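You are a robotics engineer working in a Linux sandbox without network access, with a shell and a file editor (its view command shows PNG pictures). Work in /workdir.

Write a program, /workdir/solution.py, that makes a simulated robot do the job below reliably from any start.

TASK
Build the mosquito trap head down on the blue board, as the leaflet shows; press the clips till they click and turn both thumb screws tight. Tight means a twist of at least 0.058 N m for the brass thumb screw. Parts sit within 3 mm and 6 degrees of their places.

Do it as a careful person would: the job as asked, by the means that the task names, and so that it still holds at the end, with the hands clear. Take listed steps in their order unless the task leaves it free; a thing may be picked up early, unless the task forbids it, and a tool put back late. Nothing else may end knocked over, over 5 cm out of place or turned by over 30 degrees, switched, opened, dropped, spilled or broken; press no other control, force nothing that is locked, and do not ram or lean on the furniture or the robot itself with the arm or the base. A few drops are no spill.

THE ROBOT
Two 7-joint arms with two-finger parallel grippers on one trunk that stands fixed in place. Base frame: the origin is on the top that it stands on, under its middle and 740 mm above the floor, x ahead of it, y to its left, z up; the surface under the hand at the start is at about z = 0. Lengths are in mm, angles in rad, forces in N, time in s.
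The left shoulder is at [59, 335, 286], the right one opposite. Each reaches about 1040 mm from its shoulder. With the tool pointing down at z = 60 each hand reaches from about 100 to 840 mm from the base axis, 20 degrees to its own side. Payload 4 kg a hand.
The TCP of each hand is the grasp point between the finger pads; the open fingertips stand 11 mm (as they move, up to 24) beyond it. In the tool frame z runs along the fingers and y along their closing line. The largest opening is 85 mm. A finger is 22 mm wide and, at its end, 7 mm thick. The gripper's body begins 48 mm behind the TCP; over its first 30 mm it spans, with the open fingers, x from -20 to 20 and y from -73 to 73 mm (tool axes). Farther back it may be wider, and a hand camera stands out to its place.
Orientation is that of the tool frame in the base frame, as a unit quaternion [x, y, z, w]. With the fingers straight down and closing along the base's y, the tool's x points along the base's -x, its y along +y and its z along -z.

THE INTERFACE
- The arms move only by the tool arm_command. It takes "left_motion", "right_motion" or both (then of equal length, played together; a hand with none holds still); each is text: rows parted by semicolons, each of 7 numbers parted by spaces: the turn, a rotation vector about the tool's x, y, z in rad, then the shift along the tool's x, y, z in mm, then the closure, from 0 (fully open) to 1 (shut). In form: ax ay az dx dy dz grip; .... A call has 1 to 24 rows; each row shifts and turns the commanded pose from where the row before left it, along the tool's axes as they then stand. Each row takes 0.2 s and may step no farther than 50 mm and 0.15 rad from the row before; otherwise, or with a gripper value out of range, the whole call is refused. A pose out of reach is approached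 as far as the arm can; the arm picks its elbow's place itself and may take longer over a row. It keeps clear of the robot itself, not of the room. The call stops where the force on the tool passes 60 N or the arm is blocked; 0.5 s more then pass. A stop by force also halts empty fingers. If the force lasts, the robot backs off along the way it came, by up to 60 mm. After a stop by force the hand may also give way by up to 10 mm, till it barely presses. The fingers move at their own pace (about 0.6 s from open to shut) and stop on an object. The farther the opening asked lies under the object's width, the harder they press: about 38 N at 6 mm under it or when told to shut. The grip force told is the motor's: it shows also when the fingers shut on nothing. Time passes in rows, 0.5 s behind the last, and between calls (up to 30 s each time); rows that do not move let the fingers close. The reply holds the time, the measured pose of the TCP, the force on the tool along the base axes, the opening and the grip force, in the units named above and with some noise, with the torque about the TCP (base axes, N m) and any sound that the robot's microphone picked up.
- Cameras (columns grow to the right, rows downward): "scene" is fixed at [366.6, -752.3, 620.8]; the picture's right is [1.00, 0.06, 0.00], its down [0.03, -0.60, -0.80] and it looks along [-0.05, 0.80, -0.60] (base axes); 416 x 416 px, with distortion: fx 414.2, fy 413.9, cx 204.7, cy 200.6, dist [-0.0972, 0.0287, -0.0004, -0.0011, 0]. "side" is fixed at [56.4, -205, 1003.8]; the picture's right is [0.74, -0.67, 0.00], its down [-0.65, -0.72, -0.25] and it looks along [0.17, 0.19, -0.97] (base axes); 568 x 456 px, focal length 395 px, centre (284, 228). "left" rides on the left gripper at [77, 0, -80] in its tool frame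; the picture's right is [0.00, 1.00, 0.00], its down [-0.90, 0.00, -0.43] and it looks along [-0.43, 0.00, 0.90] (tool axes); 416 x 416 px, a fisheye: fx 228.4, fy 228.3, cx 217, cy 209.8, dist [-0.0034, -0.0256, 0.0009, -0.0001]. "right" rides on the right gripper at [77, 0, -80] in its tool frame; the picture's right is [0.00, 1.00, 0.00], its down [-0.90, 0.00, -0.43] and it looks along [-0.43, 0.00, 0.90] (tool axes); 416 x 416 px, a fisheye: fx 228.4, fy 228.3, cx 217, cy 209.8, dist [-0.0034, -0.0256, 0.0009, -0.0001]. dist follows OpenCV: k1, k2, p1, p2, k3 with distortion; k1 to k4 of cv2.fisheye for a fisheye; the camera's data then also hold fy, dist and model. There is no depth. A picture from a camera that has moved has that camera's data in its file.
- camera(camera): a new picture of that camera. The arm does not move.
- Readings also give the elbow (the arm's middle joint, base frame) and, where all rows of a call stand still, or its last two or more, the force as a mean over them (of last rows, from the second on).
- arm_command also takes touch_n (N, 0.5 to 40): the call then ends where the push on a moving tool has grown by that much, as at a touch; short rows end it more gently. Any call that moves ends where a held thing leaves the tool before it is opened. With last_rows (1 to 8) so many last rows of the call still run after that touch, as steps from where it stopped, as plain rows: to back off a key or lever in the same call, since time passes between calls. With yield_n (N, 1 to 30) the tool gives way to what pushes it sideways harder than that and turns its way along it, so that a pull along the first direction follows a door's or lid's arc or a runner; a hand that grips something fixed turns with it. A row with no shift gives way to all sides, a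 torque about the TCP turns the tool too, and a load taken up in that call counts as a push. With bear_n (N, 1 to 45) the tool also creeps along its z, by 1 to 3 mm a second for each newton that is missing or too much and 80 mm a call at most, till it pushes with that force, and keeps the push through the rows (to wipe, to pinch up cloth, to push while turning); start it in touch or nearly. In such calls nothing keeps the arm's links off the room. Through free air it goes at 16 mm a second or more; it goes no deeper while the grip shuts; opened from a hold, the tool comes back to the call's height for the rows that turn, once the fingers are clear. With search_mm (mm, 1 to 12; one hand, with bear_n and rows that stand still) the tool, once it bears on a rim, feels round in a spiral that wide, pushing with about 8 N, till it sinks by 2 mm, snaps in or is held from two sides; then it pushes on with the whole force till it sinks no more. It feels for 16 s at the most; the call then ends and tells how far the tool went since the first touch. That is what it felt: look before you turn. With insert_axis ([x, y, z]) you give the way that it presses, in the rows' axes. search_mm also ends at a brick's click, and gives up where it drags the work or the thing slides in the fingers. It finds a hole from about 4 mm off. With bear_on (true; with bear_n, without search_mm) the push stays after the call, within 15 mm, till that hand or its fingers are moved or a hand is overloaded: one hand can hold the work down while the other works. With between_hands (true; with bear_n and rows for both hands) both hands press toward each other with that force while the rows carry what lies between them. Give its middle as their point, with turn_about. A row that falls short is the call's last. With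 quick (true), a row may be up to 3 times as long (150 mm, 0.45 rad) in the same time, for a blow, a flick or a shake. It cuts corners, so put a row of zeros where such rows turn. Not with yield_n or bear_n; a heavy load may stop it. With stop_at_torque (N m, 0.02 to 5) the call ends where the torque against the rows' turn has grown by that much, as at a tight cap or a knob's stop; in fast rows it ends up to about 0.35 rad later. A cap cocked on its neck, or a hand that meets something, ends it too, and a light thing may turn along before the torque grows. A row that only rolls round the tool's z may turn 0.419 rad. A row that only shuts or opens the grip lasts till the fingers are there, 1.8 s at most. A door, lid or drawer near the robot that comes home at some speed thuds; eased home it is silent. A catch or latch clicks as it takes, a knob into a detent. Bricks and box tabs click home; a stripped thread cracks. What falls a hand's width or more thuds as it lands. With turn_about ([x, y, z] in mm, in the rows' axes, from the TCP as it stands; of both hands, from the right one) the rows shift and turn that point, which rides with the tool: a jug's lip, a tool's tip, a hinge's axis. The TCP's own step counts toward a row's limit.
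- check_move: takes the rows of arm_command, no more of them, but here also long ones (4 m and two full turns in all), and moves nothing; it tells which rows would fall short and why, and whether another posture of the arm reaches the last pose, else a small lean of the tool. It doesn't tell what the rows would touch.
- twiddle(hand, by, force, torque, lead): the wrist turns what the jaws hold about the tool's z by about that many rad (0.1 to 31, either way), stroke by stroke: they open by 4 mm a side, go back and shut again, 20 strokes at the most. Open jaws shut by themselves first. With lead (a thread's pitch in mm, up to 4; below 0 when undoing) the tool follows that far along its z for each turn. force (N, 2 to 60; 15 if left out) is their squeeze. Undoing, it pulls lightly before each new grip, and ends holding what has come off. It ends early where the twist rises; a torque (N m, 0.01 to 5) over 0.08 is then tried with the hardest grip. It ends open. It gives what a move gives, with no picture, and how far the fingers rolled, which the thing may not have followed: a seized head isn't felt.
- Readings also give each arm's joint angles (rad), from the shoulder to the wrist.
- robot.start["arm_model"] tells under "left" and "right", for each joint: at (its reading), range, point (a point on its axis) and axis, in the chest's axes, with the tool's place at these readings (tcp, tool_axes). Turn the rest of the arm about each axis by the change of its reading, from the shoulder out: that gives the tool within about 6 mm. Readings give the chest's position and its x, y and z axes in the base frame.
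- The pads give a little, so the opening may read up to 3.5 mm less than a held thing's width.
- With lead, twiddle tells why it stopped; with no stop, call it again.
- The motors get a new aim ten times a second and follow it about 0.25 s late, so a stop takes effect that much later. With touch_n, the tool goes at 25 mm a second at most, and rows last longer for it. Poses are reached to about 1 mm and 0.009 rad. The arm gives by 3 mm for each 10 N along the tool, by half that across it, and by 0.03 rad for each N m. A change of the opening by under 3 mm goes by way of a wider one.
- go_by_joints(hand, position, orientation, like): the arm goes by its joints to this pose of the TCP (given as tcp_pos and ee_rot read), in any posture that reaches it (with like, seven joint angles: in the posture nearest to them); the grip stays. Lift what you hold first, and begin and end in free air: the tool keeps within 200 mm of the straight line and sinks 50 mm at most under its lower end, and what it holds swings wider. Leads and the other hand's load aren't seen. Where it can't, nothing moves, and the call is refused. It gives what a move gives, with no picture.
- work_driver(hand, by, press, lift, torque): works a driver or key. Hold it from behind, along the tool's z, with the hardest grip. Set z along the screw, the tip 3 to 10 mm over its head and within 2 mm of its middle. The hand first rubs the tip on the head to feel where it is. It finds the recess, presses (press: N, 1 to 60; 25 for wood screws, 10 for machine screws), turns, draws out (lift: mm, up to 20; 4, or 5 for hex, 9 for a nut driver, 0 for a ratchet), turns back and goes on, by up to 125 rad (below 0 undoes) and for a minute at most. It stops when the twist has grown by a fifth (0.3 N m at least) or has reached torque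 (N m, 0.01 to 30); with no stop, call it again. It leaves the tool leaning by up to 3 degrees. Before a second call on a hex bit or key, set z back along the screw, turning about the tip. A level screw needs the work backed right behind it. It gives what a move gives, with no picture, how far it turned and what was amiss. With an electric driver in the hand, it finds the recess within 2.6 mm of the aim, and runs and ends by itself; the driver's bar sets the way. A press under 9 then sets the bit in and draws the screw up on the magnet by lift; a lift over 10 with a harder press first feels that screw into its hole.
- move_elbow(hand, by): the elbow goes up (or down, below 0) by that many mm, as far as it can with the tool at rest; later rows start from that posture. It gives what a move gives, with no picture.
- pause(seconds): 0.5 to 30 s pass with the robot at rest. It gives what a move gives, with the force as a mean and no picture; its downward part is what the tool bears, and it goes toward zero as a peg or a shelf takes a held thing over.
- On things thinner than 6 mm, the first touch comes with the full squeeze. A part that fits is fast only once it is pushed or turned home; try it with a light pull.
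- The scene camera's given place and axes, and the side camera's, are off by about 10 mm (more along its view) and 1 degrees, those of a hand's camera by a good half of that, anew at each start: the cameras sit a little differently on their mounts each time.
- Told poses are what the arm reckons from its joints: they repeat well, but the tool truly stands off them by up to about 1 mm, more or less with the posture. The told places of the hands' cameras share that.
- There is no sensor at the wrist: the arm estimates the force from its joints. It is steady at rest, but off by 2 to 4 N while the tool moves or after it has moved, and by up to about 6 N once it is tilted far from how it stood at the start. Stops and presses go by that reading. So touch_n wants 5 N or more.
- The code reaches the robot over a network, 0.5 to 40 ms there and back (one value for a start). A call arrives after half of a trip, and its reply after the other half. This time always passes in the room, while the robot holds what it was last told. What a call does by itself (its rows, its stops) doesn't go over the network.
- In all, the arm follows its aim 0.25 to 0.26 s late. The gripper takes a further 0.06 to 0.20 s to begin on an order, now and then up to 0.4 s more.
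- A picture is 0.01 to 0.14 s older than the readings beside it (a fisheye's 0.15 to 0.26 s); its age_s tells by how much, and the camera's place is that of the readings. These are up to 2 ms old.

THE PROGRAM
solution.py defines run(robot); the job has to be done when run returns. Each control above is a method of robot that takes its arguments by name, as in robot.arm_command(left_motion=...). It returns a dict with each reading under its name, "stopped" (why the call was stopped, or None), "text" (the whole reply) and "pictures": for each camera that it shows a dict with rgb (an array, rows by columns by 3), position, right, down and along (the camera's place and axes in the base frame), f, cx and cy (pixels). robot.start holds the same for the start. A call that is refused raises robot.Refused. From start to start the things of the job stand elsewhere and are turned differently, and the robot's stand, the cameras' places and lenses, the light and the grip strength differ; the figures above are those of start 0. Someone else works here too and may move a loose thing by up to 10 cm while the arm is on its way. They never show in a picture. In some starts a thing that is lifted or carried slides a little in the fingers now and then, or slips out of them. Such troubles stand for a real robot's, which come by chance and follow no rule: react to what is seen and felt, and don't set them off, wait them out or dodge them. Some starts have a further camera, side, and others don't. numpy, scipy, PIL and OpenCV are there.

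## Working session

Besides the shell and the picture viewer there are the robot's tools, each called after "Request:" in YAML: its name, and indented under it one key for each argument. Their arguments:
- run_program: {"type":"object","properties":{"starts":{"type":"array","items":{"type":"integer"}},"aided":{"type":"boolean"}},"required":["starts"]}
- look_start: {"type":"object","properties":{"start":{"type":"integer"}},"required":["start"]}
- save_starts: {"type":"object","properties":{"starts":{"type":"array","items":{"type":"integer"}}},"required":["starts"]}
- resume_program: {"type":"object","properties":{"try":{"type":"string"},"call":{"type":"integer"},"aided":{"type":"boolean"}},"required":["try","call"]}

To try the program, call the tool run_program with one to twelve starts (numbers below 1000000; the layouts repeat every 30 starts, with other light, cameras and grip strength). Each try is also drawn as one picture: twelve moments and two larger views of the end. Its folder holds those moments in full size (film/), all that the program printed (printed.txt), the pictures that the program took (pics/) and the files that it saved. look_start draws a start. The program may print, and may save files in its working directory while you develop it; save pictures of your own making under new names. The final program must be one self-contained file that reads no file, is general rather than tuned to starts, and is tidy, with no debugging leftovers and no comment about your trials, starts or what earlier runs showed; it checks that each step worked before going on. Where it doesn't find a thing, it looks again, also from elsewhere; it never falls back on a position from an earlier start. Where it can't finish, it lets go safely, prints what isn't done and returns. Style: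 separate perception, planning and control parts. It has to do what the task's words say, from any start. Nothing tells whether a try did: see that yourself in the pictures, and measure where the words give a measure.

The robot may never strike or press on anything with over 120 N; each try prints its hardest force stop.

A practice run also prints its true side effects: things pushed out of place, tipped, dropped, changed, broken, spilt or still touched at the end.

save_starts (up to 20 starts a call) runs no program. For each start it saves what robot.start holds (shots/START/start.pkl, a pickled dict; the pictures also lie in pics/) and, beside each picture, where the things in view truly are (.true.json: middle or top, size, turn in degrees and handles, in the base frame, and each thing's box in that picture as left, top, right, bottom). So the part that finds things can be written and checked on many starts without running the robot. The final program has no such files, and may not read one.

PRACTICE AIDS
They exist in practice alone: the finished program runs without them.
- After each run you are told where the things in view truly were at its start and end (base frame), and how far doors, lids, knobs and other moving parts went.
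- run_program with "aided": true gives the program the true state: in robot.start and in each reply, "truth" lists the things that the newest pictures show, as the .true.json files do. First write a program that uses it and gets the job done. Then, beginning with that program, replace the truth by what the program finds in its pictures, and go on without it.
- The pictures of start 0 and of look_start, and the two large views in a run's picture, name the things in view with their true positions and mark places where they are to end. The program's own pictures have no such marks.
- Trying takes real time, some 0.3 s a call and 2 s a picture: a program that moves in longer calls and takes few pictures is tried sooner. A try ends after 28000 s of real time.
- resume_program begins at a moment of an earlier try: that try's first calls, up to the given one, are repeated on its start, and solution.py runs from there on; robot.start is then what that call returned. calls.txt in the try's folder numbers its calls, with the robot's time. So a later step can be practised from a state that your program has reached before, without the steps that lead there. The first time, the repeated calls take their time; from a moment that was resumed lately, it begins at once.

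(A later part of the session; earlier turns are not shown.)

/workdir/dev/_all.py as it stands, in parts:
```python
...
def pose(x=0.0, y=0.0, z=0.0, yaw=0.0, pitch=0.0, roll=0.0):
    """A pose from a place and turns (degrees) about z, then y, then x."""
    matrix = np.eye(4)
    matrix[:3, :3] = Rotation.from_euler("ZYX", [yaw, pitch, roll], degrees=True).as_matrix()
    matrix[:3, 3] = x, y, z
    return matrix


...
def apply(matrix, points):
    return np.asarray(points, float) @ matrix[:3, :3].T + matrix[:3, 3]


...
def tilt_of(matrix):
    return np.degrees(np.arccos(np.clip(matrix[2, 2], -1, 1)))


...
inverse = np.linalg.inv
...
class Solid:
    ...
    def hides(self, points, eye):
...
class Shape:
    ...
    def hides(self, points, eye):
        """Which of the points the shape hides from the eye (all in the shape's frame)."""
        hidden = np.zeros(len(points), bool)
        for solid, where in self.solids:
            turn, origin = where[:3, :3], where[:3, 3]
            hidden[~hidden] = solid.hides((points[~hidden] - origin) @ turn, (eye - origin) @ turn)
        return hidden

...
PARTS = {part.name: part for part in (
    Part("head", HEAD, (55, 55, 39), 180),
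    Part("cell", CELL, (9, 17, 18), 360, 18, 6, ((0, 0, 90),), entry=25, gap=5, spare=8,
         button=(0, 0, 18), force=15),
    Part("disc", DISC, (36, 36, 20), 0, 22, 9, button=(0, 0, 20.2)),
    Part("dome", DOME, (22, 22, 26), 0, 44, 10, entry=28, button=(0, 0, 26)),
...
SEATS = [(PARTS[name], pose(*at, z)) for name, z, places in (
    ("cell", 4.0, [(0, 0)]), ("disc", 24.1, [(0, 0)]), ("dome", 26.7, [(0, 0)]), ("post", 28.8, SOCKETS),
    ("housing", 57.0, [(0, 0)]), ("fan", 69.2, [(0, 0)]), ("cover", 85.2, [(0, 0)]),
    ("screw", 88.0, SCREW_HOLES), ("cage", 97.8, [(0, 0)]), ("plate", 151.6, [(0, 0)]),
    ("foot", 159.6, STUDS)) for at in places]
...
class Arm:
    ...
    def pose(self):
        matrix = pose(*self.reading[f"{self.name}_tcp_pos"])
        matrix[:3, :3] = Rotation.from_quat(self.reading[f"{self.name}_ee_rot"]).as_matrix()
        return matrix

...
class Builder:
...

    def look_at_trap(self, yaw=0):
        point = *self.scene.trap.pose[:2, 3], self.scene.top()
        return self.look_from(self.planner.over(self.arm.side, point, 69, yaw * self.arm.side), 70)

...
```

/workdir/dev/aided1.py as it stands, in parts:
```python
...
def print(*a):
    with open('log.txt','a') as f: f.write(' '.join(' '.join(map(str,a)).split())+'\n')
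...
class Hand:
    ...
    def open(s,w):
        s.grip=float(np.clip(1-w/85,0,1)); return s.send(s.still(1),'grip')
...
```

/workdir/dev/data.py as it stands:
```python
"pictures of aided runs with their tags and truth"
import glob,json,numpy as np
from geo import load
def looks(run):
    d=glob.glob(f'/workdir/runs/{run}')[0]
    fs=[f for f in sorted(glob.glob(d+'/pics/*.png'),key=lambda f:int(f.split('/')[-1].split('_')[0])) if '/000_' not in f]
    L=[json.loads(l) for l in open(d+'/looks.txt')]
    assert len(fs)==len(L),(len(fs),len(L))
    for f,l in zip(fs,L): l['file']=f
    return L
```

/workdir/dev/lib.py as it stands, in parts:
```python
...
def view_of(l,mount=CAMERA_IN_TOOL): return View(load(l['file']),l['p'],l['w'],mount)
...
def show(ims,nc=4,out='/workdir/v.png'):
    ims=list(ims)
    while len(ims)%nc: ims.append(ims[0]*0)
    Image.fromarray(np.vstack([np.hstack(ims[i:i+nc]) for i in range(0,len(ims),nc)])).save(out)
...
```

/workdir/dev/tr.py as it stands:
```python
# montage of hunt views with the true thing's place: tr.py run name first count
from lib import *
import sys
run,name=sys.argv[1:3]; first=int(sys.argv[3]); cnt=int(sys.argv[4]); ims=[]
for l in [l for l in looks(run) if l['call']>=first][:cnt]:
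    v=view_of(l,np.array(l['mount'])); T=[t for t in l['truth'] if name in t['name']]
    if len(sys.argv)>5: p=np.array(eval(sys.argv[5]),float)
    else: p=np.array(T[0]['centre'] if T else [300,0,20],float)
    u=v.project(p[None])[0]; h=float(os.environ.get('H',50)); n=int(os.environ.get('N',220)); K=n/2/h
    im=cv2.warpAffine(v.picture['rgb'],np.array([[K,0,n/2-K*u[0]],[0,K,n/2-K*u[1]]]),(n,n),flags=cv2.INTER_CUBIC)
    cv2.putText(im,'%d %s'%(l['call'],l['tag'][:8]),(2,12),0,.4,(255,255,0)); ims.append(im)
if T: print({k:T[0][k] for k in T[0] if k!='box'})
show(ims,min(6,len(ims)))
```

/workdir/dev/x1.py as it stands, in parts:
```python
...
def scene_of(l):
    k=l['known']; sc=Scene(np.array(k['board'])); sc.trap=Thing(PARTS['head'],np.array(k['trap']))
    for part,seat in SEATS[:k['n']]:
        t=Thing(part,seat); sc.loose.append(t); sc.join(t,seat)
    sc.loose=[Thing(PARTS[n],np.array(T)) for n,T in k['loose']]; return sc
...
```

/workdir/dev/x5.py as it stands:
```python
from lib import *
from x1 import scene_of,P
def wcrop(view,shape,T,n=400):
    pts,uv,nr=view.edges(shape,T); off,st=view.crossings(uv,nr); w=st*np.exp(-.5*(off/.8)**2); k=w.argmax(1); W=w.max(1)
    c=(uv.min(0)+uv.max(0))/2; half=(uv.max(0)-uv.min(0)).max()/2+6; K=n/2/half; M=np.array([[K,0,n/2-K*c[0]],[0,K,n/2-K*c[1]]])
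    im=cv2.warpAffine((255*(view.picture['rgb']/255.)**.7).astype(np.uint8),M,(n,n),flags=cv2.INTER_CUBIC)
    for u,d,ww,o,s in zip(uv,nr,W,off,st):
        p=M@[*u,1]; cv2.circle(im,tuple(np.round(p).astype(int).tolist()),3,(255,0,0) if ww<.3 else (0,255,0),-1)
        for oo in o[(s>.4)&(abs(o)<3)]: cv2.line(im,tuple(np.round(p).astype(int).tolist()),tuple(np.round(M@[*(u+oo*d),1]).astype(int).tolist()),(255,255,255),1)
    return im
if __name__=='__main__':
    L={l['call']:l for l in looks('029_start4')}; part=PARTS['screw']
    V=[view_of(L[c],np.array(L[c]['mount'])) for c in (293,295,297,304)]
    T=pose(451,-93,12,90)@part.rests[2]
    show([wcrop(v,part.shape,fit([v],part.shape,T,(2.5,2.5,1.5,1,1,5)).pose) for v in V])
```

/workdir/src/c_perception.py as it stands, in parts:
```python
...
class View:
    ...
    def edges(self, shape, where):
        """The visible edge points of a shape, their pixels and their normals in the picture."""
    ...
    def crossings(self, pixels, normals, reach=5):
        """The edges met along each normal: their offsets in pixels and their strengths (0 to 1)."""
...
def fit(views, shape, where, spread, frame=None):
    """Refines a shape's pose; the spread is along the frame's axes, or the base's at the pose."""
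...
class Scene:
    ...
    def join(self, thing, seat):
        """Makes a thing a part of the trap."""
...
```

```bash
cd /workdir/dev; python sm.py 30 22 10 11 2 4
```

```text
===== 030_start2
  cell | !! INJECT drop cell 1.0 (301.2 -78.3 40.6 y0.3 t0.2)
  cell | !! set_down it slipped out of the fingers
  cell | -- propose (293.5 -67.4 41.4 y14.8 t2.1) 0.35 1.4s
  cell | -- examine (300.1 -83.5 22.0 y0.8 t25.8) (300.1 -83.5 22.0 y0.8 t25.8) 0.66/0.69; 2.5s
  cell | FIT check cell (299.7 -83.4 22.7 y1.1 t25.8) d [-0.4 0.1 0.7] n60 q0.63
  cell | FIT pick cell (299.7 -84.1 22.9 y0.5 t25.8) d [ 0. -0.7 0.2] n70 q0.57
  housing | !! INJECT drop housing 0.15 (434.5 189.9 71.4 y-0.1 t0.3)
  housing | !! set_down it slipped out of the fingers
  housing | -- propose (437.0 190.7 11.8 y0.2 t1.1) 0.86 5.0s
  housing | -- examine (435.8 191.4 13.1 y-0.0 t0.0) (435.8 191.4 13.1 y-0.0 t0.1) 0.80/0.83; 3.5s
  screw | !! INJECT drop screw 0.7 (362.4 -36.3 173.2 y-0.9 t0.2)
  screw | !! set_down it slipped out of the fingers
  screw | -- propose (359.9 -36.0 18.8 y113.4 t90.8) 0.74 2.9s
  screw | -- examine (360.7 -35.8 18.2 y-65.0 t90.0) (360.6 -35.7 18.6 y114.5 t91.4) 0.73/0.73; 2.3s
  screw | !! choose no grasp of it is in reach
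  screw | -- propose (359.3 -37.2 18.1 y114.5 t90.7) 0.73 2.5s
  screw | -- examine (360.9 -35.1 17.7 y-63.4 t90.0) (360.9 -35.1 17.9 y118.0 t90.6) 0.69/0.69; 2.4s
  screw | !! choose no grasp of it is in reach
  screw | -- propose (359.9 -36.1 17.0 y117.2 t91.9) 0.74 2.7s
  screw | -- examine (361.7 -35.4 16.3 y-63.2 t90.0) (361.6 -35.2 16.9 y120.1 t92.0) 0.70/0.70; 2.6s
  screw | !! choose no grasp of it is in reach
  screw | -- propose (359.8 -36.2 15.8 y115.0 t91.4) 0.71 2.8s
  ... 28
===== 030_start4
  fan | !! INJECT drop fan 0.15 (352.8 263.2 50.0 y0.0 t0.1)
  fan | !! set_down it slipped out of the fingers
  fan | -- propose (353.4 263.7 10.9 y-0.2 t1.1) 0.47 0.8s
  fan | -- examine (351.9 263.9 12.3 y-0.0 t0.0) (351.8 263.8 12.6 y-0.0 t0.5) 0.53/0.57; 2.6s
  screw | !! INJECT drop screw 0.15 (451.4 -73.5 120.3 y0.2 t0.2)
  screw | !! set_down it slipped out of the fingers
  screw | -- propose (451.0 -104.9 45.4 y0.1 t179.2) 0.51 1.8s
  screw | -- examine (452.3 -77.4 18.9 y88.8 t90.0) (452.3 -77.4 18.9 y-56.4 t90.0) 0.77/0.77; 2.3s
  screw | -- choose side -1 w14 STAGED pick [ 452. -100. 38. -91. -0. 0.] place [338. 74. 40. 0. -0. 0.] 3.5s
  screw | FIT check screw (451.9 -77.2 18.7 y-92.3 t90.1) d [-0.4 0.3 -0.1] n67 q0.51
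  screw | FIT pick screw (451.7 -82.7 18.8 y88.3 t90.0) d [-0.2 -5.5 0.1] n77 q0.18
  screw | !! pick it is not between the fingers
  screw | -- propose (451.7 -77.1 18.7 y121.2 t90.0) 0.75 1.8s
  screw | -- examine (451.8 -77.0 18.7 y88.7 t90.0) (451.8 -77.1 18.8 y-90.4 t90.1) 0.74/0.74; 2.3s
  screw | -- choose side -1 w14 STAGED pick [ 451. -100. 38. -91. -0. 0.] place [338. 74. 40. -0. -0. 0.] 3.5s
  screw | FIT check screw (451.4 -77.3 18.5 y-90.5 t90.0) d [-0.4 -0.2 -0.2] n68 q0.44
  screw | FIT pick screw (451.5 -78.8 18.6 y-73.4 t90.0) d [ 0. -1.6 0.1] n75 q0.23
  screw | !! pick it is not between the fingers
  screw | -- propose (451.4 -77.1 18.8 y94.6 t89.7) 0.69 2.0s
  screw | -- examine (451.4 -77.2 19.0 y90.8 t90.0) (451.4 -77.2 18.9 y92.9 t89.7) 0.72/0.72; 2.7s
  screw | -- choose side -1 w14 STAGED pick [ 452. -100. 38. -89. -0. 0.] place [338. 74. 40. -0. -0. 0.] 3.3s
  screw | FIT check screw (451.9 -77.1 18.9 y-91.6 t90.1) d [ 0.4 0.2 -0.1] n68 q0.46
  ... 37
===== 030_start10
  disc | !! INJECT drop disc 0.7 (309.2 -4.7 71.9 y0.1 t0.4)
  disc | !! set_down it slipped out of the fingers
  disc | -- propose none 0.5s
  disc | -- propose (317.2 -10.9 12.4 y-0.1 t1.7) 0.36 0.5s
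  disc | -- examine (308.0 -6.6 31.4 y-1.3 t35.1) (308.0 -6.6 31.4 y-1.3 t35.1) 0.68/0.70; 2.0s
  disc | FIT check disc (308.3 -5.7 31.4 y-2.1 t35.3) d [ 0.3 0.9 -0. ] n106 q0.71
  disc | FIT pick disc (308.8 -5.8 31.3 y-1.7 t35.3) d [ 0.5 -0.1 -0.1] n106 q0.61
  dome | !! INJECT drop dome 0.15 (451.2 28.2 68.2 y0.2 t0.2)
  dome | !! set_down it slipped out of the fingers
  dome | -- propose (451.1 27.9 11.9 y-0.2 t0.5) 0.63 0.5s
  dome | -- examine (451.0 28.1 12.2 y0.5 t0.0) (451.0 28.1 12.2 y0.5 t0.4) 0.69/0.73; 0.7s
  dome | FIT in_fingers dome (298.9 -77.8 63.0 y-0.3 t1.1) d [-0.7 -0. -2.7] n97 q0.60
  post | !! INJECT drop post 1.0 (300.5 -124.2 56.8 y0.1 t0.0)
  post | !! set_down it slipped out of the fingers
  post | -- propose (299.7 -124.2 42.7 y-1.4 t0.4) 0.88 16.2s
  post | -- examine (299.3 -125.2 41.0 y-1.3 t0.0) (299.3 -125.2 41.0 y-1.3 t0.4) 0.71/0.75; 6.1s
  screw | #344 501.4 r screw_in (258.0 -120.7 150.9 | -0 -0 0) F [-0.2 -0.6 -1.7] w 22.1 j -0.162 0.559 ['heard: pop']
  cage | FIT check cage (449.1 -171.3 11.7 y-0.6 t0.2) d [16.3 7.9 0.1] n262 q0.14
  cage | -- propose (448.3 -153.0 11.7 y-0.5 t0.7) 0.72 0.9s
  cage | #394 675.8 r use go_by_joints (416.0 -307.8 259.5 | -0 0 -0) F [ 0. 0.4 -3.1] w 85.1 j -0.644 0.279
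  cage | -- examine (448.8 -152.8 11.5 y-0.6 t0.0) (448.8 -152.8 11.5 y-0.6 t0.9) 0.61/0.63; 1.4s
  foot | !! click it does not click
  ... 26
===== 030_start11
  cover | !! INJECT drop cover 0.4 (288.6 -169.5 123.1 y0.3 t0.2)
  cover | !! set_down it slipped out of the fingers
  cover | -- propose (299.8 -78.0 95.6 y0.3 t0.5) 0.51 12.2s
  cover | -- examine (300.6 -78.3 94.7 y0.1 t0.0) (300.6 -78.3 94.7 y0.1 t0.2) 0.54/0.59; 6.2s
  cover | !! pick the fingers shut to 20.4 mm on it
  cover | -- propose (299.8 -78.8 96.4 y1.0 t2.0) 0.49 11.2s
  cover | -- examine (300.4 -78.6 95.3 y0.2 t0.0) (300.5 -78.5 94.3 y0.3 t0.8) 0.52/0.57; 6.6s
  cover | !! pick the fingers shut to 20.4 mm on it
  cover | -- propose (300.5 -78.4 94.5 y0.0 t0.1) 0.49 10.9s
  cover | -- examine (300.6 -78.4 94.5 y0.2 t0.0) (300.6 -78.3 94.5 y0.2 t0.2) 0.53/0.59; 6.7s
  cover | !! pick the fingers shut to 20.4 mm on it
  cover | -- propose (300.4 -78.3 94.7 y0.2 t0.5) 0.49 11.5s
  cover | -- examine (300.6 -78.5 94.4 y0.2 t0.0) (300.5 -78.5 94.4 y0.2 t0.3) 0.53/0.58; 6.8s
  cover | !! pick the fingers shut to 20.0 mm on it
  cover | -- propose (299.7 -78.9 96.9 y1.1 t2.5) 0.48 11.0s
  cover | -- examine (300.7 -78.4 94.6 y0.1 t0.0) (300.7 -78.4 94.6 y0.2 t0.3) 0.53/0.59; 6.3s
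  cover | !! pick the fingers shut to 20.4 mm on it
  cover | !! install the cover could not be fitted
```

```bash
cd /workdir/dev; grep -n "install foot" ../runs/030_start10/log.txt; awk '/install foot/{f=1} f' ../runs/030_start10/log.txt | head -42 | sed 's/ el -\?[0-9]* j.*\(\[.*\]\)$/ \1/; s/ el -\?[0-9]* j.*//' | cut -c1-170
```

```text
566:== install foot cpu 83
== install foot cpu 83
-- choose side -1 w16 pick [ 240. -334. 41. 0. 20. 0.] place [ 265. -117. 204. -0. 20. 0.] 0.1s
#458 750.8 r approach (298.7 -79.2 251.4 | -0 -0 -0) e [ 0. 0.1 -0.1] F [-0.3 0. -1.5] w 32.5
#459 754.2 r travel (238.4 -333.7 86.2 | -0 20 0) e [-1.2 0.1 -0.2] F [-0.4 -2.1 -2.6] w 32.5
#460 LOOK approach
FIT check foot (236.8 -333.4 12.1 y-0.0 t0.0) d [1.8 0.4 0.1] s0.73 p0 n37 q0.79
#461 755.3 r pick (240.8 -333.4 73.6 | -0 20 0) e [-0.6 0. -0.9] F [ 0. -2.1 -2.4] w 32.5
#462 757.4 r pick (241.7 -333.1 41.3 | -0 20 0) e [ 0.3 0.3 -0.2] F [ 0.2 -1.5 -1.5] w 32.5
#463 LOOK pick
FIT pick foot (237.5 -333.2 12.1 y0.0 t0.0) d [ 0.7 0.2 -0. ] s0.51 p0 n43 q0.58
#464 758.7 r pick (241.8 -333.1 41.4 | -0 20 -0) e [ 0.3 0.2 -0. ] F [ 0.3 -2.2 -1.9] w 16.0
#465 759.9 r pick (241.5 -332.8 61.4 | -0 20 0) e [-0.1 0.4 -0. ] F [-1. -1.7 -3.9] w 16.0
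#466 763.6 r travel (264.2 -116.1 217.5 | -0 20 -0) e [-0.6 0.5 0.7] F [-0.4 -1.5 -1.7] w 16.0
#467 LOOK set_down
FIT in_fingers foot (260.1 -116.1 187.5 y-0.1 t1.0) d [ 0.1 -0.1 -0.8] s0.63 p0 n39 q0.67
FIT beyond trap (298.0 -80.1 11.7 y-0.2 t0.8) d [ 0.3 -0.4 -0.3] s0.57 p0 n197 q0.62
#468 764.8 r set_down (265.2 -116.9 215.0 | -0 21 -0) e [-0.3 -0. 0.5] F [-0.1 -2.4 -2. ] w 16.0
#469 767.1 r set_down (265.2 -116.8 206.4 | -0 21 -0) e [-0.3 0.1 1.9] F [ 0.7 -2.6 -0.9] w 16.0 ['stopped in row 7 (righ']
#470 768.4 r let_go (265.2 -116.8 206.3 | -0 21 -0) e [ 0. 0. -0.1] F [ 0.5 -2.9 -1.5] w 29.7 ['heard: thud']
#471 769.6 r let_go (264.5 -116.9 242.1 | -0 21 -0) e [-0.7 -0.1 -0.3] F [ 0.3 -1.7 -1.7] w 29.7
#472 771.1 r travel (266.0 -117.6 225.0 | -0 10 0) e [-0. -0.6 0.1] F [ 0.2 -1. -2.1] w 29.7
#473 772.3 r click (266.0 -117.6 225.0 | -0 10 0) e [-0. -0.4 0.1] F [ 0.4 -1.3 -1.7] w 0.0
#474 773.6 r click (265.6 -117.5 213.6 | -0 10 0) e [-0.4 -0.5 -0.3] F [ 0.3 -1.4 -1.1] w 0.0
#475 774.4 r click (265.6 -117.6 212.5 | -0 10 0) e [-0.2 -0.4 -0.3] F [-0.3 -2.2 -0.6] w 0.0
#476 775.1 r click (265.7 -117.7 211.6 | -0 10 0) e [-0.1 -0.5 -0.2] F [ 0.3 -1.7 -1.5] w 0.0
#477 775.8 r click (265.7 -117.8 210.3 | -0 10 0) e [-0.1 -0.6 -0.5] F [-0.2 -1.9 -1.7] w 0.0
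#478 776.6 r click (266.7 -117.6 209.2 | -0 10 0) e [ 0.9 -0.4 -0.6] F [-0.6 -1. -2.2] w 0.0
#479 777.3 r click (266.6 -117.3 208.3 | -0 10 0) e [ 0.8 -0.1 -0.5] F [-0.1 -1.2 -1.9] w 0.0
#480 778.1 r click (266.5 -117.4 207.2 | -0 10 0) e [ 0.7 -0.2 -0.6] F [ 0.7 -1.6 -1.4] w 0.0
#481 778.8 r click (266.5 -117.2 206.1 | -0 10 0) e [ 0.7 -0. -0.7] F [-0.3 -1.6 -1.4] w 0.0
#482 779.5 r click (266.3 -117.3 205.1 | -0 10 0) e [ 0.5 -0.1 -0.7] F [ 0.7 -1.9 -1.4] w 0.0
#483 780.3 r click (266.4 -117.5 204.1 | -0 10 0) e [ 0.6 -0.3 -0.7] F [ 0.1 -1.2 -2. ] w 0.0
#484 781.0 r click (266.6 -117.3 203.3 | -0 10 0) e [ 0.8 -0.1 -0.5] F [ 0.5 -1.9 -2.9] w 0.0
#485 781.8 r click (266.5 -117.3 203.1 | -0 10 0) e [ 0.7 -0.1 0.3] F [ 0. -2. -2.8] w 0.0
#486 782.5 r click (266.6 -117.5 201.4 | -0 10 0) e [ 0.8 -0.3 -0.4] F [ 0.1 -1.8 -2.2] w 0.0
#487 783.3 r click (266.8 -117.4 200.8 | -0 10 0) e [ 1. -0.2 0. ] F [-0.6 -1.6 -0.6] w 0.0
#488 784.0 r click (266.7 -117.4 200.6 | -0 10 0) e [ 0.9 -0.2 0.8] F [-0.6 -1.4 0.8] w 0.0
#489 784.8 r click (266.7 -117.4 200.6 | -0 10 0) e [ 0.9 -0.2 1.8] F [-1.1 -2.3 3.6] w 0.0
#490 785.5 r click (266.7 -117.4 200.5 | -0 10 -0) e [ 0.9 -0.2 2.7] F [-1.7 -2.6 6.1] w 0.0
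#491 786.4 r click (266.2 -117.4 217.0 | -0 10 0) e [ 0.4 -0.2 -0.8] F [ 0.7 -1. -3.3] w 0.0
!! click it does not click
#492 787.4 r let_go (266.3 -117.2 217.1 | -0 10 0) e [ 0.5 -0. -0.7] F [ 0.5 -1. -3.4] w 10.1
```

```bash
cd /workdir/dev; grep -n "FIT place_trap\|FIT beyond\|== install\|heard" ../runs/030_start10/log.txt | sed 's/ el -\?[0-9]* j [-0-9.]* [-0-9.]*//; s/ p0//; s/ cpu.*//' | cut -c1-150 | sed -n 18,75p
```

```text
253:FIT beyond trap (299.5 -79.1 11.8 y-0.4 t0.3) d [ 0.7 0.3 -0.2] s0.67 n254 q0.72
267:#218 315.2 r click (299.6 -124.7 100.3 | -0 -0 0) e [0.4 0.5 1.2] F [-1.1 1.2 1.7] w 0.0 ['heard: snap']
272:FIT place_trap trap (299.0 -79.2 11.5 y-0.3 t0.4) d [-0.6 -0.1 -0.5] s0.70 n447 q0.74
273:== install post
278:FIT place_trap trap (300.0 -78.7 11.7 y-0.3 t0.1) d [ 1. 0.5 -0.3] s0.71 n452 q0.77
293:FIT beyond trap (300.0 -78.7 11.8 y-0.3 t0.1) d [ 0.1 0.1 -0.2] s0.73 n305 q0.80
307:#251 358.1 l click (300.7 -32.7 100.5 | -0 -0 0) e [ 0.2 -0. 1.4] F [-1.2 2.3 4.1] w 0.0 ['heard: snap']
312:FIT place_trap trap (299.9 -78.6 11.9 y-0.3 t0.1) d [-0.1 0. -0.1] s0.75 n539 q0.78
313:== install housing
328:FIT beyond trap (299.5 -78.0 11.9 y0.1 t0.0) d [-0.4 0.6 -0.1] s0.19 n38 q0.22
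342:#280 392.4 l click (299.7 -79.2 105.0 | -0 -0 -0) e [-0.2 -0.6 1.3] F [-1.1 2.1 2.7] w 0.0 ['heard: snap']
347:FIT place_trap trap (299.7 -78.4 11.7 y-0.3 t0.2) d [-0.2 0.3 -0.3] s0.84 n328 q0.88
348:== install fan
363:FIT beyond trap (299.7 -78.4 11.7 y-0.2 t0.2) d [ 0. -0. -0.3] s0.83 n260 q0.85
372:FIT place_trap trap (299.8 -78.6 11.5 y-0.2 t0.2) d [ 0.1 -0.2 -0.5] s0.74 n490 q0.77
373:== install cover
377:FIT place_trap trap (298.6 -79.2 11.8 y-0.4 t0.5) d [-1.2 -0.6 -0.2] s0.73 n499 q0.76
392:FIT beyond trap (298.6 -79.2 12.0 y-0.4 t0.0) d [0. 0. 0.] s0.00 n2 q0.00
401:FIT place_trap trap (298.0 -79.8 11.8 y-0.4 t0.7) d [-0.6 -0.6 -0.2] s0.78 n248 q0.80
402:== install screw
417:FIT beyond trap (298.9 -79.8 11.8 y-0.4 t0.5) d [ 0.9 0. -0.2] s0.55 n177 q0.64
427:#344 501.4 r screw_in (258.0 -120.7 150.9 | -0 -0 0) e [ 0.5 -0.1 0.9] F [-0.2 -0.6 -1.7] w 22.1 ['heard: pop']
430:#347 523.0 r screw_in (257.9 -120.4 149.3 | 0 -0 0) e [0.4 0.2 0.9] F [-0.2 -0.7 -2.1] w 22.4 ['heard: snap']
439:FIT place_trap trap (297.9 -80.0 12.1 y-0.3 t0.6) d [-0.9 -0.3 0.1] s0.67 n272 q0.72
440:== install screw
455:FIT beyond trap (299.5 -79.2 12.5 y-0.4 t0.0) d [1.6 0.9 0.5] s0.60 n217 q0.67
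477:FIT place_trap trap (298.2 -80.3 11.9 y0.2 t0.7) d [-1.3 -1.2 -0.1] s0.65 n303 q0.69
478:== install cage
511:FIT beyond trap (299.0 -80.0 12.1 y-0.8 t0.2) d [0.7 0.4 0.1] s0.56 n246 q0.65
525:#423 711.9 r click (299.1 -133.8 191.6 | -1 -0 0) e [ 0.6 -0. 1.7] F [ 0.1 -2.5 3.8] w 0.0 ['heard: snap']
530:FIT place_trap trap (298.5 -79.9 12.3 y-0.6 t0.5) d [-0.5 0.1 0.3] s0.61 n502 q0.65
531:== install plate
546:FIT beyond trap (298.6 -79.6 12.0 y-0.8 t0.6) d [0.1 0.2 0. ] s0.46 n135 q0.51
560:#452 745.6 r click (298.9 -79.2 205.8 | -1 -0 0) e [0.3 0.5 1. ] F [-0.7 -0.9 2. ] w 0.0 ['heard: snap']
565:FIT place_trap trap (297.6 -79.7 11.3 y-0.2 t0.7) d [-1. -0.1 -0.7] s0.68 n292 q0.70
566:== install foot
581:FIT beyond trap (298.0 -80.1 11.7 y-0.2 t0.8) d [ 0.3 -0.4 -0.3] s0.57 n197 q0.62
584:#470 768.4 r let_go (265.2 -116.8 206.3 | -0 21 -0) e [ 0. 0. -0.1] F [ 0.5 -2.9 -1.5] w 29.7 ['heard: thud']
621:FIT place_trap trap (299.3 -79.1 11.6 y0.0 t0.5) d [ 1.3 1. -0.4] s0.70 n300 q0.72
624:#506 813.9 l travel (224.3 -143.2 92.2 | 15 -1 -1) e [ 1. -1.6 7.4] F [-1. 2.8 20.9] w 31.9 ['heard: pop, pop, pop']
628:#509 815.7 l pick (225.2 -146.1 91.4 | 15 -3 -1) e [-1.2 -5.6 51.6] F [0.3 1.1 1.2] w 31.9 ['heard: snap, snap', 'stopped in row 1 (left']
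```

```bash
cd /workdir/dev; python sm.py 30 400 6 | grep -v "propose none" | cut -c1-130 | awk 'NR<32 || /screw/' | head -48; python sm.py 30 40 8 | tail -16 | cut -c1-150; python - <<'EOF'
from lib import *
from x5 import wcrop
part=PARTS['screw']; ims=[]
for l in [l for l in looks('030_start4') if l['tag'] in('pick','approach') and l['known']['n']==8][2:4]:
    v=view_of(l,np.array(l['mount'])); T=[np.array(T) for n,T in l['known']['loose'] if n=='screw' and tilt_of(np.array(T))>45][0]
    ims+=[wcrop(v,part.shape,T),wcrop(v,part.shape,fit([v],part.shape,T,(2,2,.3,.3,.3,2)).pose)]
show(ims)
EOF
```

```text
===== 030_start6
  cell | !! set_down it slipped out of the fingers
  cell | -- propose (266.8 41.5 12.5 y-2.0 t0.1) 0.48 1.2s
  cell | -- examine (267.0 41.8 11.6 y-1.6 t0.0) (271.1 41.8 12.4 y-2.0 t26.7) 0.54/0.59; 2.0s
  post | !! INJECT drop post 0.7 (290.7 -29.2 83.8 y-0.2 t0.2)
  post | !! set_down it slipped out of the fingers
  post | -- propose (323.8 62.1 21.8 y-44.5 t92.0) 0.70 19.0s
  post | -- examine (325.3 61.8 19.1 y-44.8 t90.0) (325.2 61.8 19.2 y-44.8 t90.5) 0.66/0.75; 4.3s
  post | -- choose side 1 w55 pick [304. 40. 36. 45. -30. 0.] place [ 300. -107. 74. 90. 60. 0.] 0.2s
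  post | FIT check post (324.8 61.7 19.4 y-44.8 t90.1) d [-0.5 -0.1 0.3] n127 q0.65
  post | FIT pick post (325.0 61.8 19.5 y-45.1 t90.0) d [0.2 0. 0.2] n123 q0.47
  cover | !! INJECT drop cover 1.0 (300.0 -78.3 113.5 y0.3 t0.2)
  cover | !! set_down it slipped out of the fingers
  cover | -- propose (300.6 -78.0 97.0 y0.0 t0.3) 0.71 7.8s
  cover | -- examine (300.4 -78.8 97.3 y0.1 t0.0) (300.4 -78.8 97.3 y0.1 t0.2) 0.74/0.77; 4.9s
  cover | FIT place_trap trap (300.5 -78.9 13.4 y0.1 t0.2) d [ 0. -0.1 1.4] n485 q0.34
  cover | -- propose (298.5 -76.1 11.3 y0.0 t2.4) 0.54 21.3s
  cover | -- examine (299.4 -77.6 11.9 y90.1 t0.0) (299.4 -77.6 11.9 y90.1 t1.2) 0.66/0.72; 5.5s
  cover | FIT place_trap trap (300.3 -78.9 13.2 y90.0 t0.2) d [ 0.9 -1.3 1.3] n515 q0.30
  cover | !! choose the trap cannot be measured
  cover | -- propose (300.8 -78.5 97.0 y-0.1 t0.4) 0.77 8.4s
  cover | -- examine (300.3 -78.9 97.3 y0.1 t0.0) (300.3 -78.9 97.3 y0.1 t0.1) 0.74/0.78; 4.4s
  cover | FIT place_trap trap (300.4 -78.6 13.4 y90.0 t0.1) d [ 1. -1. 1.5] n507 q0.30
  cover | -- propose (299.3 -75.1 12.2 y89.8 t2.5) 0.54 21.8s
  cover | -- examine (298.1 -77.5 12.1 y0.4 t0.0) (298.1 -77.5 12.1 y-179.6 t2.0) 0.65/0.68; 6.5s
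  cover | FIT place_trap trap (300.1 -79.0 13.7 y0.1 t0.3) d [ 1.9 -1.5 1.6] n507 q0.32
  cover | !! choose the trap cannot be measured
  cover | -- propose (300.8 -78.7 97.1 y0.1 t0.3) 0.76 8.7s
  cover | -- examine (300.5 -78.8 97.4 y0.1 t0.0) (300.5 -78.8 97.4 y0.1 t0.0) 0.74/0.78; 4.6s
  cover | FIT place_trap trap (300.2 -78.7 13.6 y0.2 t0.3) d [ 2.1 -1.2 1.5] n485 q0.32
  cover | -- propose (299.1 -75.5 12.2 y0.1 t2.4) 0.53 20.4s
  screw | !! INJECT drop screw 0.7 (363.2 -35.4 173.1 y0.5 t0.3)
  screw | !! set_down it slipped out of the fingers
  screw | -- propose (364.6 -36.7 46.5 y-0.1 t178.9) 0.68 2.9s
  screw | -- examine (361.6 -35.8 13.4 y0.0 t0.0) (361.6 -35.8 13.4 y0.0 t0.3) 0.66/0.66; 1.7s
  screw | FIT check screw (361.6 -35.8 13.4 y0.0 t0.0) d [0. 0. 0.] n2 q0.00
  screw | -- propose (362.6 -31.1 45.4 y0.2 t178.7) 0.86 1.9s
  screw | -- examine (360.8 -36.3 13.5 y-0.1 t0.0) (360.8 -36.3 13.5 y-0.1 t0.8) 0.59/0.59; 1.2s
  screw | FIT check screw (360.8 -36.3 13.5 y-0.1 t0.0) d [0. 0. 0.] n2 q0.00
  screw | -- propose (363.5 -31.2 45.9 y0.2 t177.9) 0.86 2.0s
  screw | -- examine (361.2 -35.8 13.6 y0.1 t0.0) (361.2 -35.8 13.6 y0.1 t0.4) 0.66/0.66; 1.4s
  screw | FIT check screw (361.2 -35.8 13.6 y0.1 t0.0) d [0. 0. 0.] n2 q0.00
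  screw | -- propose (363.4 -31.3 46.2 y-0.0 t177.7) 0.84 1.9s
  screw | -- examine (361.1 -35.8 13.6 y-0.0 t0.0) (361.1 -35.8 13.6 y-0.0 t0.3) 0.58/0.58; 1.5s
  screw | FIT check screw (361.1 -35.8 13.6 y-0.0 t0.0) d [0. 0. 0.] n2 q0.00
  screw | -- propose (363.6 -30.6 45.5 y-0.0 t177.9) 0.85 2.0s
  screw | -- examine (360.8 -35.3 13.0 y-0.0 t0.0) (360.8 -35.4 13.0 y-0.0 t0.7) 0.63/0.63; 1.5s
  screw | FIT check screw (360.8 -35.3 13.0 y-0.0 t0.0) d [0. 0. 0.] n2 q0.00
  foot | FIT in_fingers foot (337.7 -115.2 180.3 y0.6 t21.4) d [ 0.2 0.4 -0.4] n41 q0.39
  foot | FIT in_fingers foot (338.7 -115.7 187.4 y0.3 t1.5) d [ 1.1 -0.1 6.7] n37 q0.65
  foot | #534 LOOK set_down
  foot | FIT in_fingers foot (338.1 -114.8 179.5 y0.5 t21.7) d [ 0.2 0.3 -0.4] n39 q0.40
  foot | FIT in_fingers foot (339.0 -115.1 186.8 y0.1 t1.9) d [ 1.1 -0. 6.8] n35 q0.67
  foot | #538 LOOK set_down
  foot | FIT in_fingers foot (338.0 -115.8 179.2 y1.1 t21.3) d [ 0.2 0.3 -0.4] n38 q0.39
  foot | FIT in_fingers foot (338.8 -116.2 187.1 y0.6 t1.2) d [ 1. -0.1 7.6] n38 q0.60
  foot | #542 LOOK set_down
  foot | FIT in_fingers foot (337.5 -115.6 178.4 y0.7 t21.9) d [ 0.2 0.3 -0.4] n40 q0.39
  foot | FIT in_fingers foot (338.5 -115.9 186.6 y0.5 t0.9) d [ 1.1 -0. 7.8] n36 q0.58
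  foot | !! set_down it does not go into its seat
  foot | -- propose (305.3 -333.0 11.7 y0.1 t0.5) 0.74 2.9s
  foot | -- examine (304.7 -333.7 12.1 y0.3 t0.0) (304.7 -333.7 12.1 y0.3 t0.6) 0.62/0.67; 1.6s
  foot | FIT in_fingers foot (338.5 -115.1 190.0 y1.3 t15.4) d [0.6 0.3 2. ] n38 q0.63
  foot | FIT in_fingers foot (338.4 -115.1 190.3 y1.4 t15.4) d [-0. -0. 0.2] n35 q0.56
```

View /workdir/v.png

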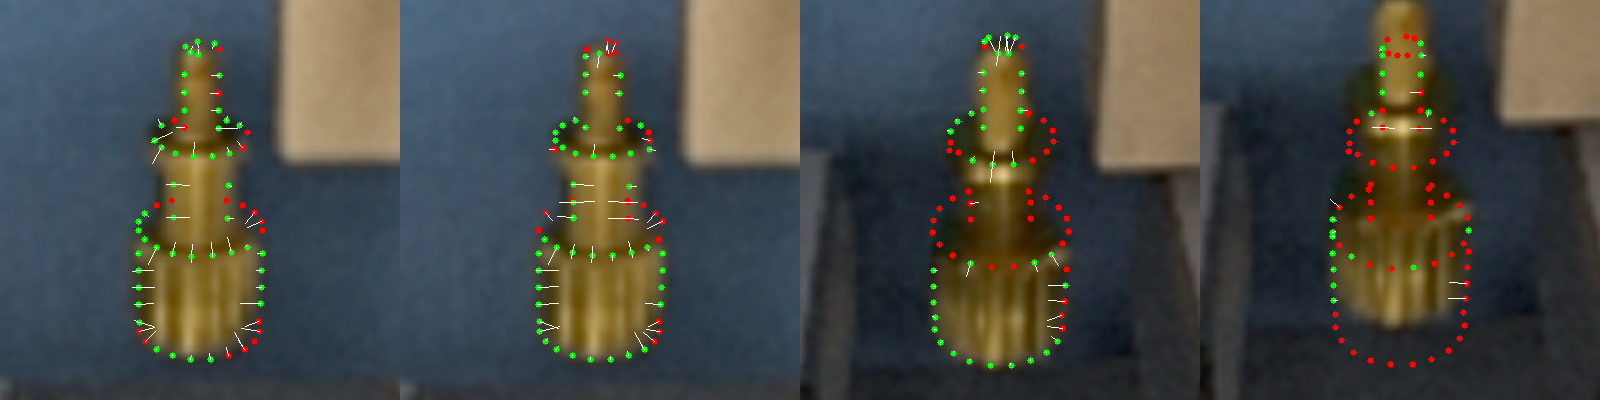

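```bash
cd /workdir/runs; for d in 02[0-9]_start* 03*_start*; do python3 - "$d" <<'EOF'
import sys,os
d=sys.argv[1]
if os.path.exists(d+'/log.txt'):
    L=open(d+'/log.txt').read().split('\n'); cur=''; out=[]; inj=-99; n=0
    for i,l in enumerate(L):
        if l.startswith('== install'): cur=l.split()[2]; n+=1
        if 'INJECT' in l: inj=i
        if 'left the tool' in l and i-inj>5: out.append(cur+':'+' '.join(l.split()[:10]))
    print(d,n,out[:2]) if out else print(d,n,end='; ')
EOF
done
```

```text
020_start1 0; 020_start2 0; 020_start3 0; 020_start4 0; 020_start5 0; 020_start6 0; 022_start1 0; 022_start2 0; 022_start3 0; 022_start4 0; 022_start5 0 [':198.0 r travel [ 295.8 -115.3 192. ] e [']
022_start6 0; 022_start7 0; 022_start8 0; 024_start1 7; 025_start1 16; 025_start2 6; 026_start10 16; 026_start11 16; 026_start12 16; 026_start13 16; 026_start2 18; 026_start3 16; 026_start4 16; 026_start5 5; 026_start6 16; 026_start7 17; 026_start8 16; 026_start9 18 ['fan:#206 247.9 l travel (334.4 138.5 99.6 | -0 -0', 'fan:#221 264.0 l travel (330.0 111.4 99.3 | -1 -0']
027_start2 16; 027_start3 16; 027_start5 16; 027_start9 16; 028_start0 10; 028_start1 9; 028_start10 2; 028_start4 15; 028_start6 16; 028_start8 9; 029_start0 16; 029_start1 16; 029_start4 9; 030_start10 13; 030_start11 8; 030_start2 10; 030_start4 9; 030_start6 10 ['cell:#37 67.6 l travel (286.4 -18.2 102.7 | 90 -10', 'screw:#596 1383.7 r travel (365.2 -34.3 161.5 | 15 20']
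030_start8 16 ['fan:#259 343.4 l travel (328.5 96.5 115.0 | 0 -0']
```

```bash
cd /workdir/dev; cat > x7.py <<'EOF'
# edges of the trap that a part in its seat would hide: how well do they show, with and without the part
from lib import *
from x1 import scene_of
import collections
def shows(sc,view,part,where):
    points,pixels,normals=view.edges(sc.trap.part.shape,sc.trap.pose); back=inverse(where)
    hidden=part.shape.hides(apply(back,points),apply(back,view.camera[:3,3]))
    if not hidden.any(): return 0,0
    offsets,strengths=view.crossings(pixels[hidden],normals[hidden],2)
    return strengths.max(1).sum()/(hidden.sum()+10),hidden.sum()
R=collections.defaultdict(lambda:([],[]))
for run in ('027_start2','027_start5','027_start9','027_start3','030_start8','029_start0'):
    L=[l for l in looks(run) if l['tag']=='look_at_trap' and l['known']['trap']]
    for a,b in zip(L,L[1:]):
        if b['known']['n']>=16: continue
        sc=scene_of(b); part,seat=SEATS[b['known']['n']]
        if a['known']['n']==b['known']['n']-1 and not any(c['known']['n']==b['known']['n'] and c['call']>b['call'] for c in L):
            R[part.name][0].append(shows(sc,view_of(b,np.array(b['mount'])),part,sc.trap.pose@seat))
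            R[part.name][1].append(shows(sc,view_of(a,np.array(a['mount'])),part,sc.trap.pose@seat))
for n,(t,f) in R.items(): print(n,'there',' '.join('%.2f/%d'%x for x in t[:7]),'| absent',' '.join('%.2f'%x[0] for x in f[:7]))
L=[l for l in looks('030_start11') if l['tag']=='hunt'][:3]; sc=scene_of(L[0]); print([shows(sc,view_of(l,np.array(l['mount'])),PARTS['cover'],sc.trap.pose@SEATS[7][1]) for l in L])
L=[l for l in looks('030_start6') if l['tag']=='hunt' and l['known']['n']==7][:3]; sc=scene_of(L[0]); print([shows(sc,view_of(l,np.array(l['mount'])),PARTS['cover'],sc.trap.pose@SEATS[7][1]) for l in L])
EOF
python x7.py; H=70 N=300 python tr.py 030_start11 cover $(grep -m1 "LOOK hunt" ../runs/030_start11/log.txt | tr -dc 0-9) 3
```

```text
disc there 0.27/109 0.28/108 0.28/102 0.21/105 0.28/113 0.33/111 | absent 0.73 0.79 0.77 0.77 0.78 0.82
dome there 0.07/67 0.09/67 0.10/67 0.11/67 0.08/64 0.10/66 | absent 0.84 0.82 0.83 0.80 0.83 0.85
post there 0.18/33 0.09/33 0.11/34 0.13/34 0.10/33 0.07/32 0.12/34 | absent 0.52 0.57 0.69 0.71 0.71 0.70 0.67
housing there 0.25/508 0.26/489 0.26/493 0.24/486 0.27/495 | absent 0.83 0.82 0.79 0.80 0.87
fan there 0.23/16 0.13/16 0.15/16 0.17/16 0.25/16 | absent 0.59 0.60 0.59 0.59 0.59
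screw there 0.10/9 0.23/12 0.33/11 0.29/12 0.14/8 0.14/12 0.20/10 | absent 0.47 0.54 0.49 0.58 0.50 0.52 0.50
cage there 0.26/80 0.30/90 0.32/78 0.26/83 0.27/87 0.30/82 | absent 0.88 0.87 0.88 0.62 0.87 0.87
plate there 0.17/377 0.21/358 0.21/368 0.19/365 0.16/352 0.18/363 | absent 0.80 0.80 0.79 0.74 0.72 0.60
foot there 0.03/10 0.03/9 0.02/8 0.06/7 0.04/9 0.02/9 0.05/7 | absent 0.27 0.40 0.29 0.23 0.26 0.30 0.25
[(np.float64(0.8631717018961992), np.int64(369)), (np.float64(0.8517980682058196), np.int64(405)), (np.float64(0.818944169033068), np.int64(406))]
[(np.float64(0.35574120542179793), np.int64(395)), (np.float64(0.39295612036703864), np.int64(402)), (np.float64(0.392566704218903), np.int64(405))]
{'name': 'funnel cover', 'centre': [289.0, -168.0, 70.0], 'size': [110.0, 110.0, 56.0], 'yaw': -90.0, 'tilt': 70, 'foot_top_z': [9.0, 131.0]}
```

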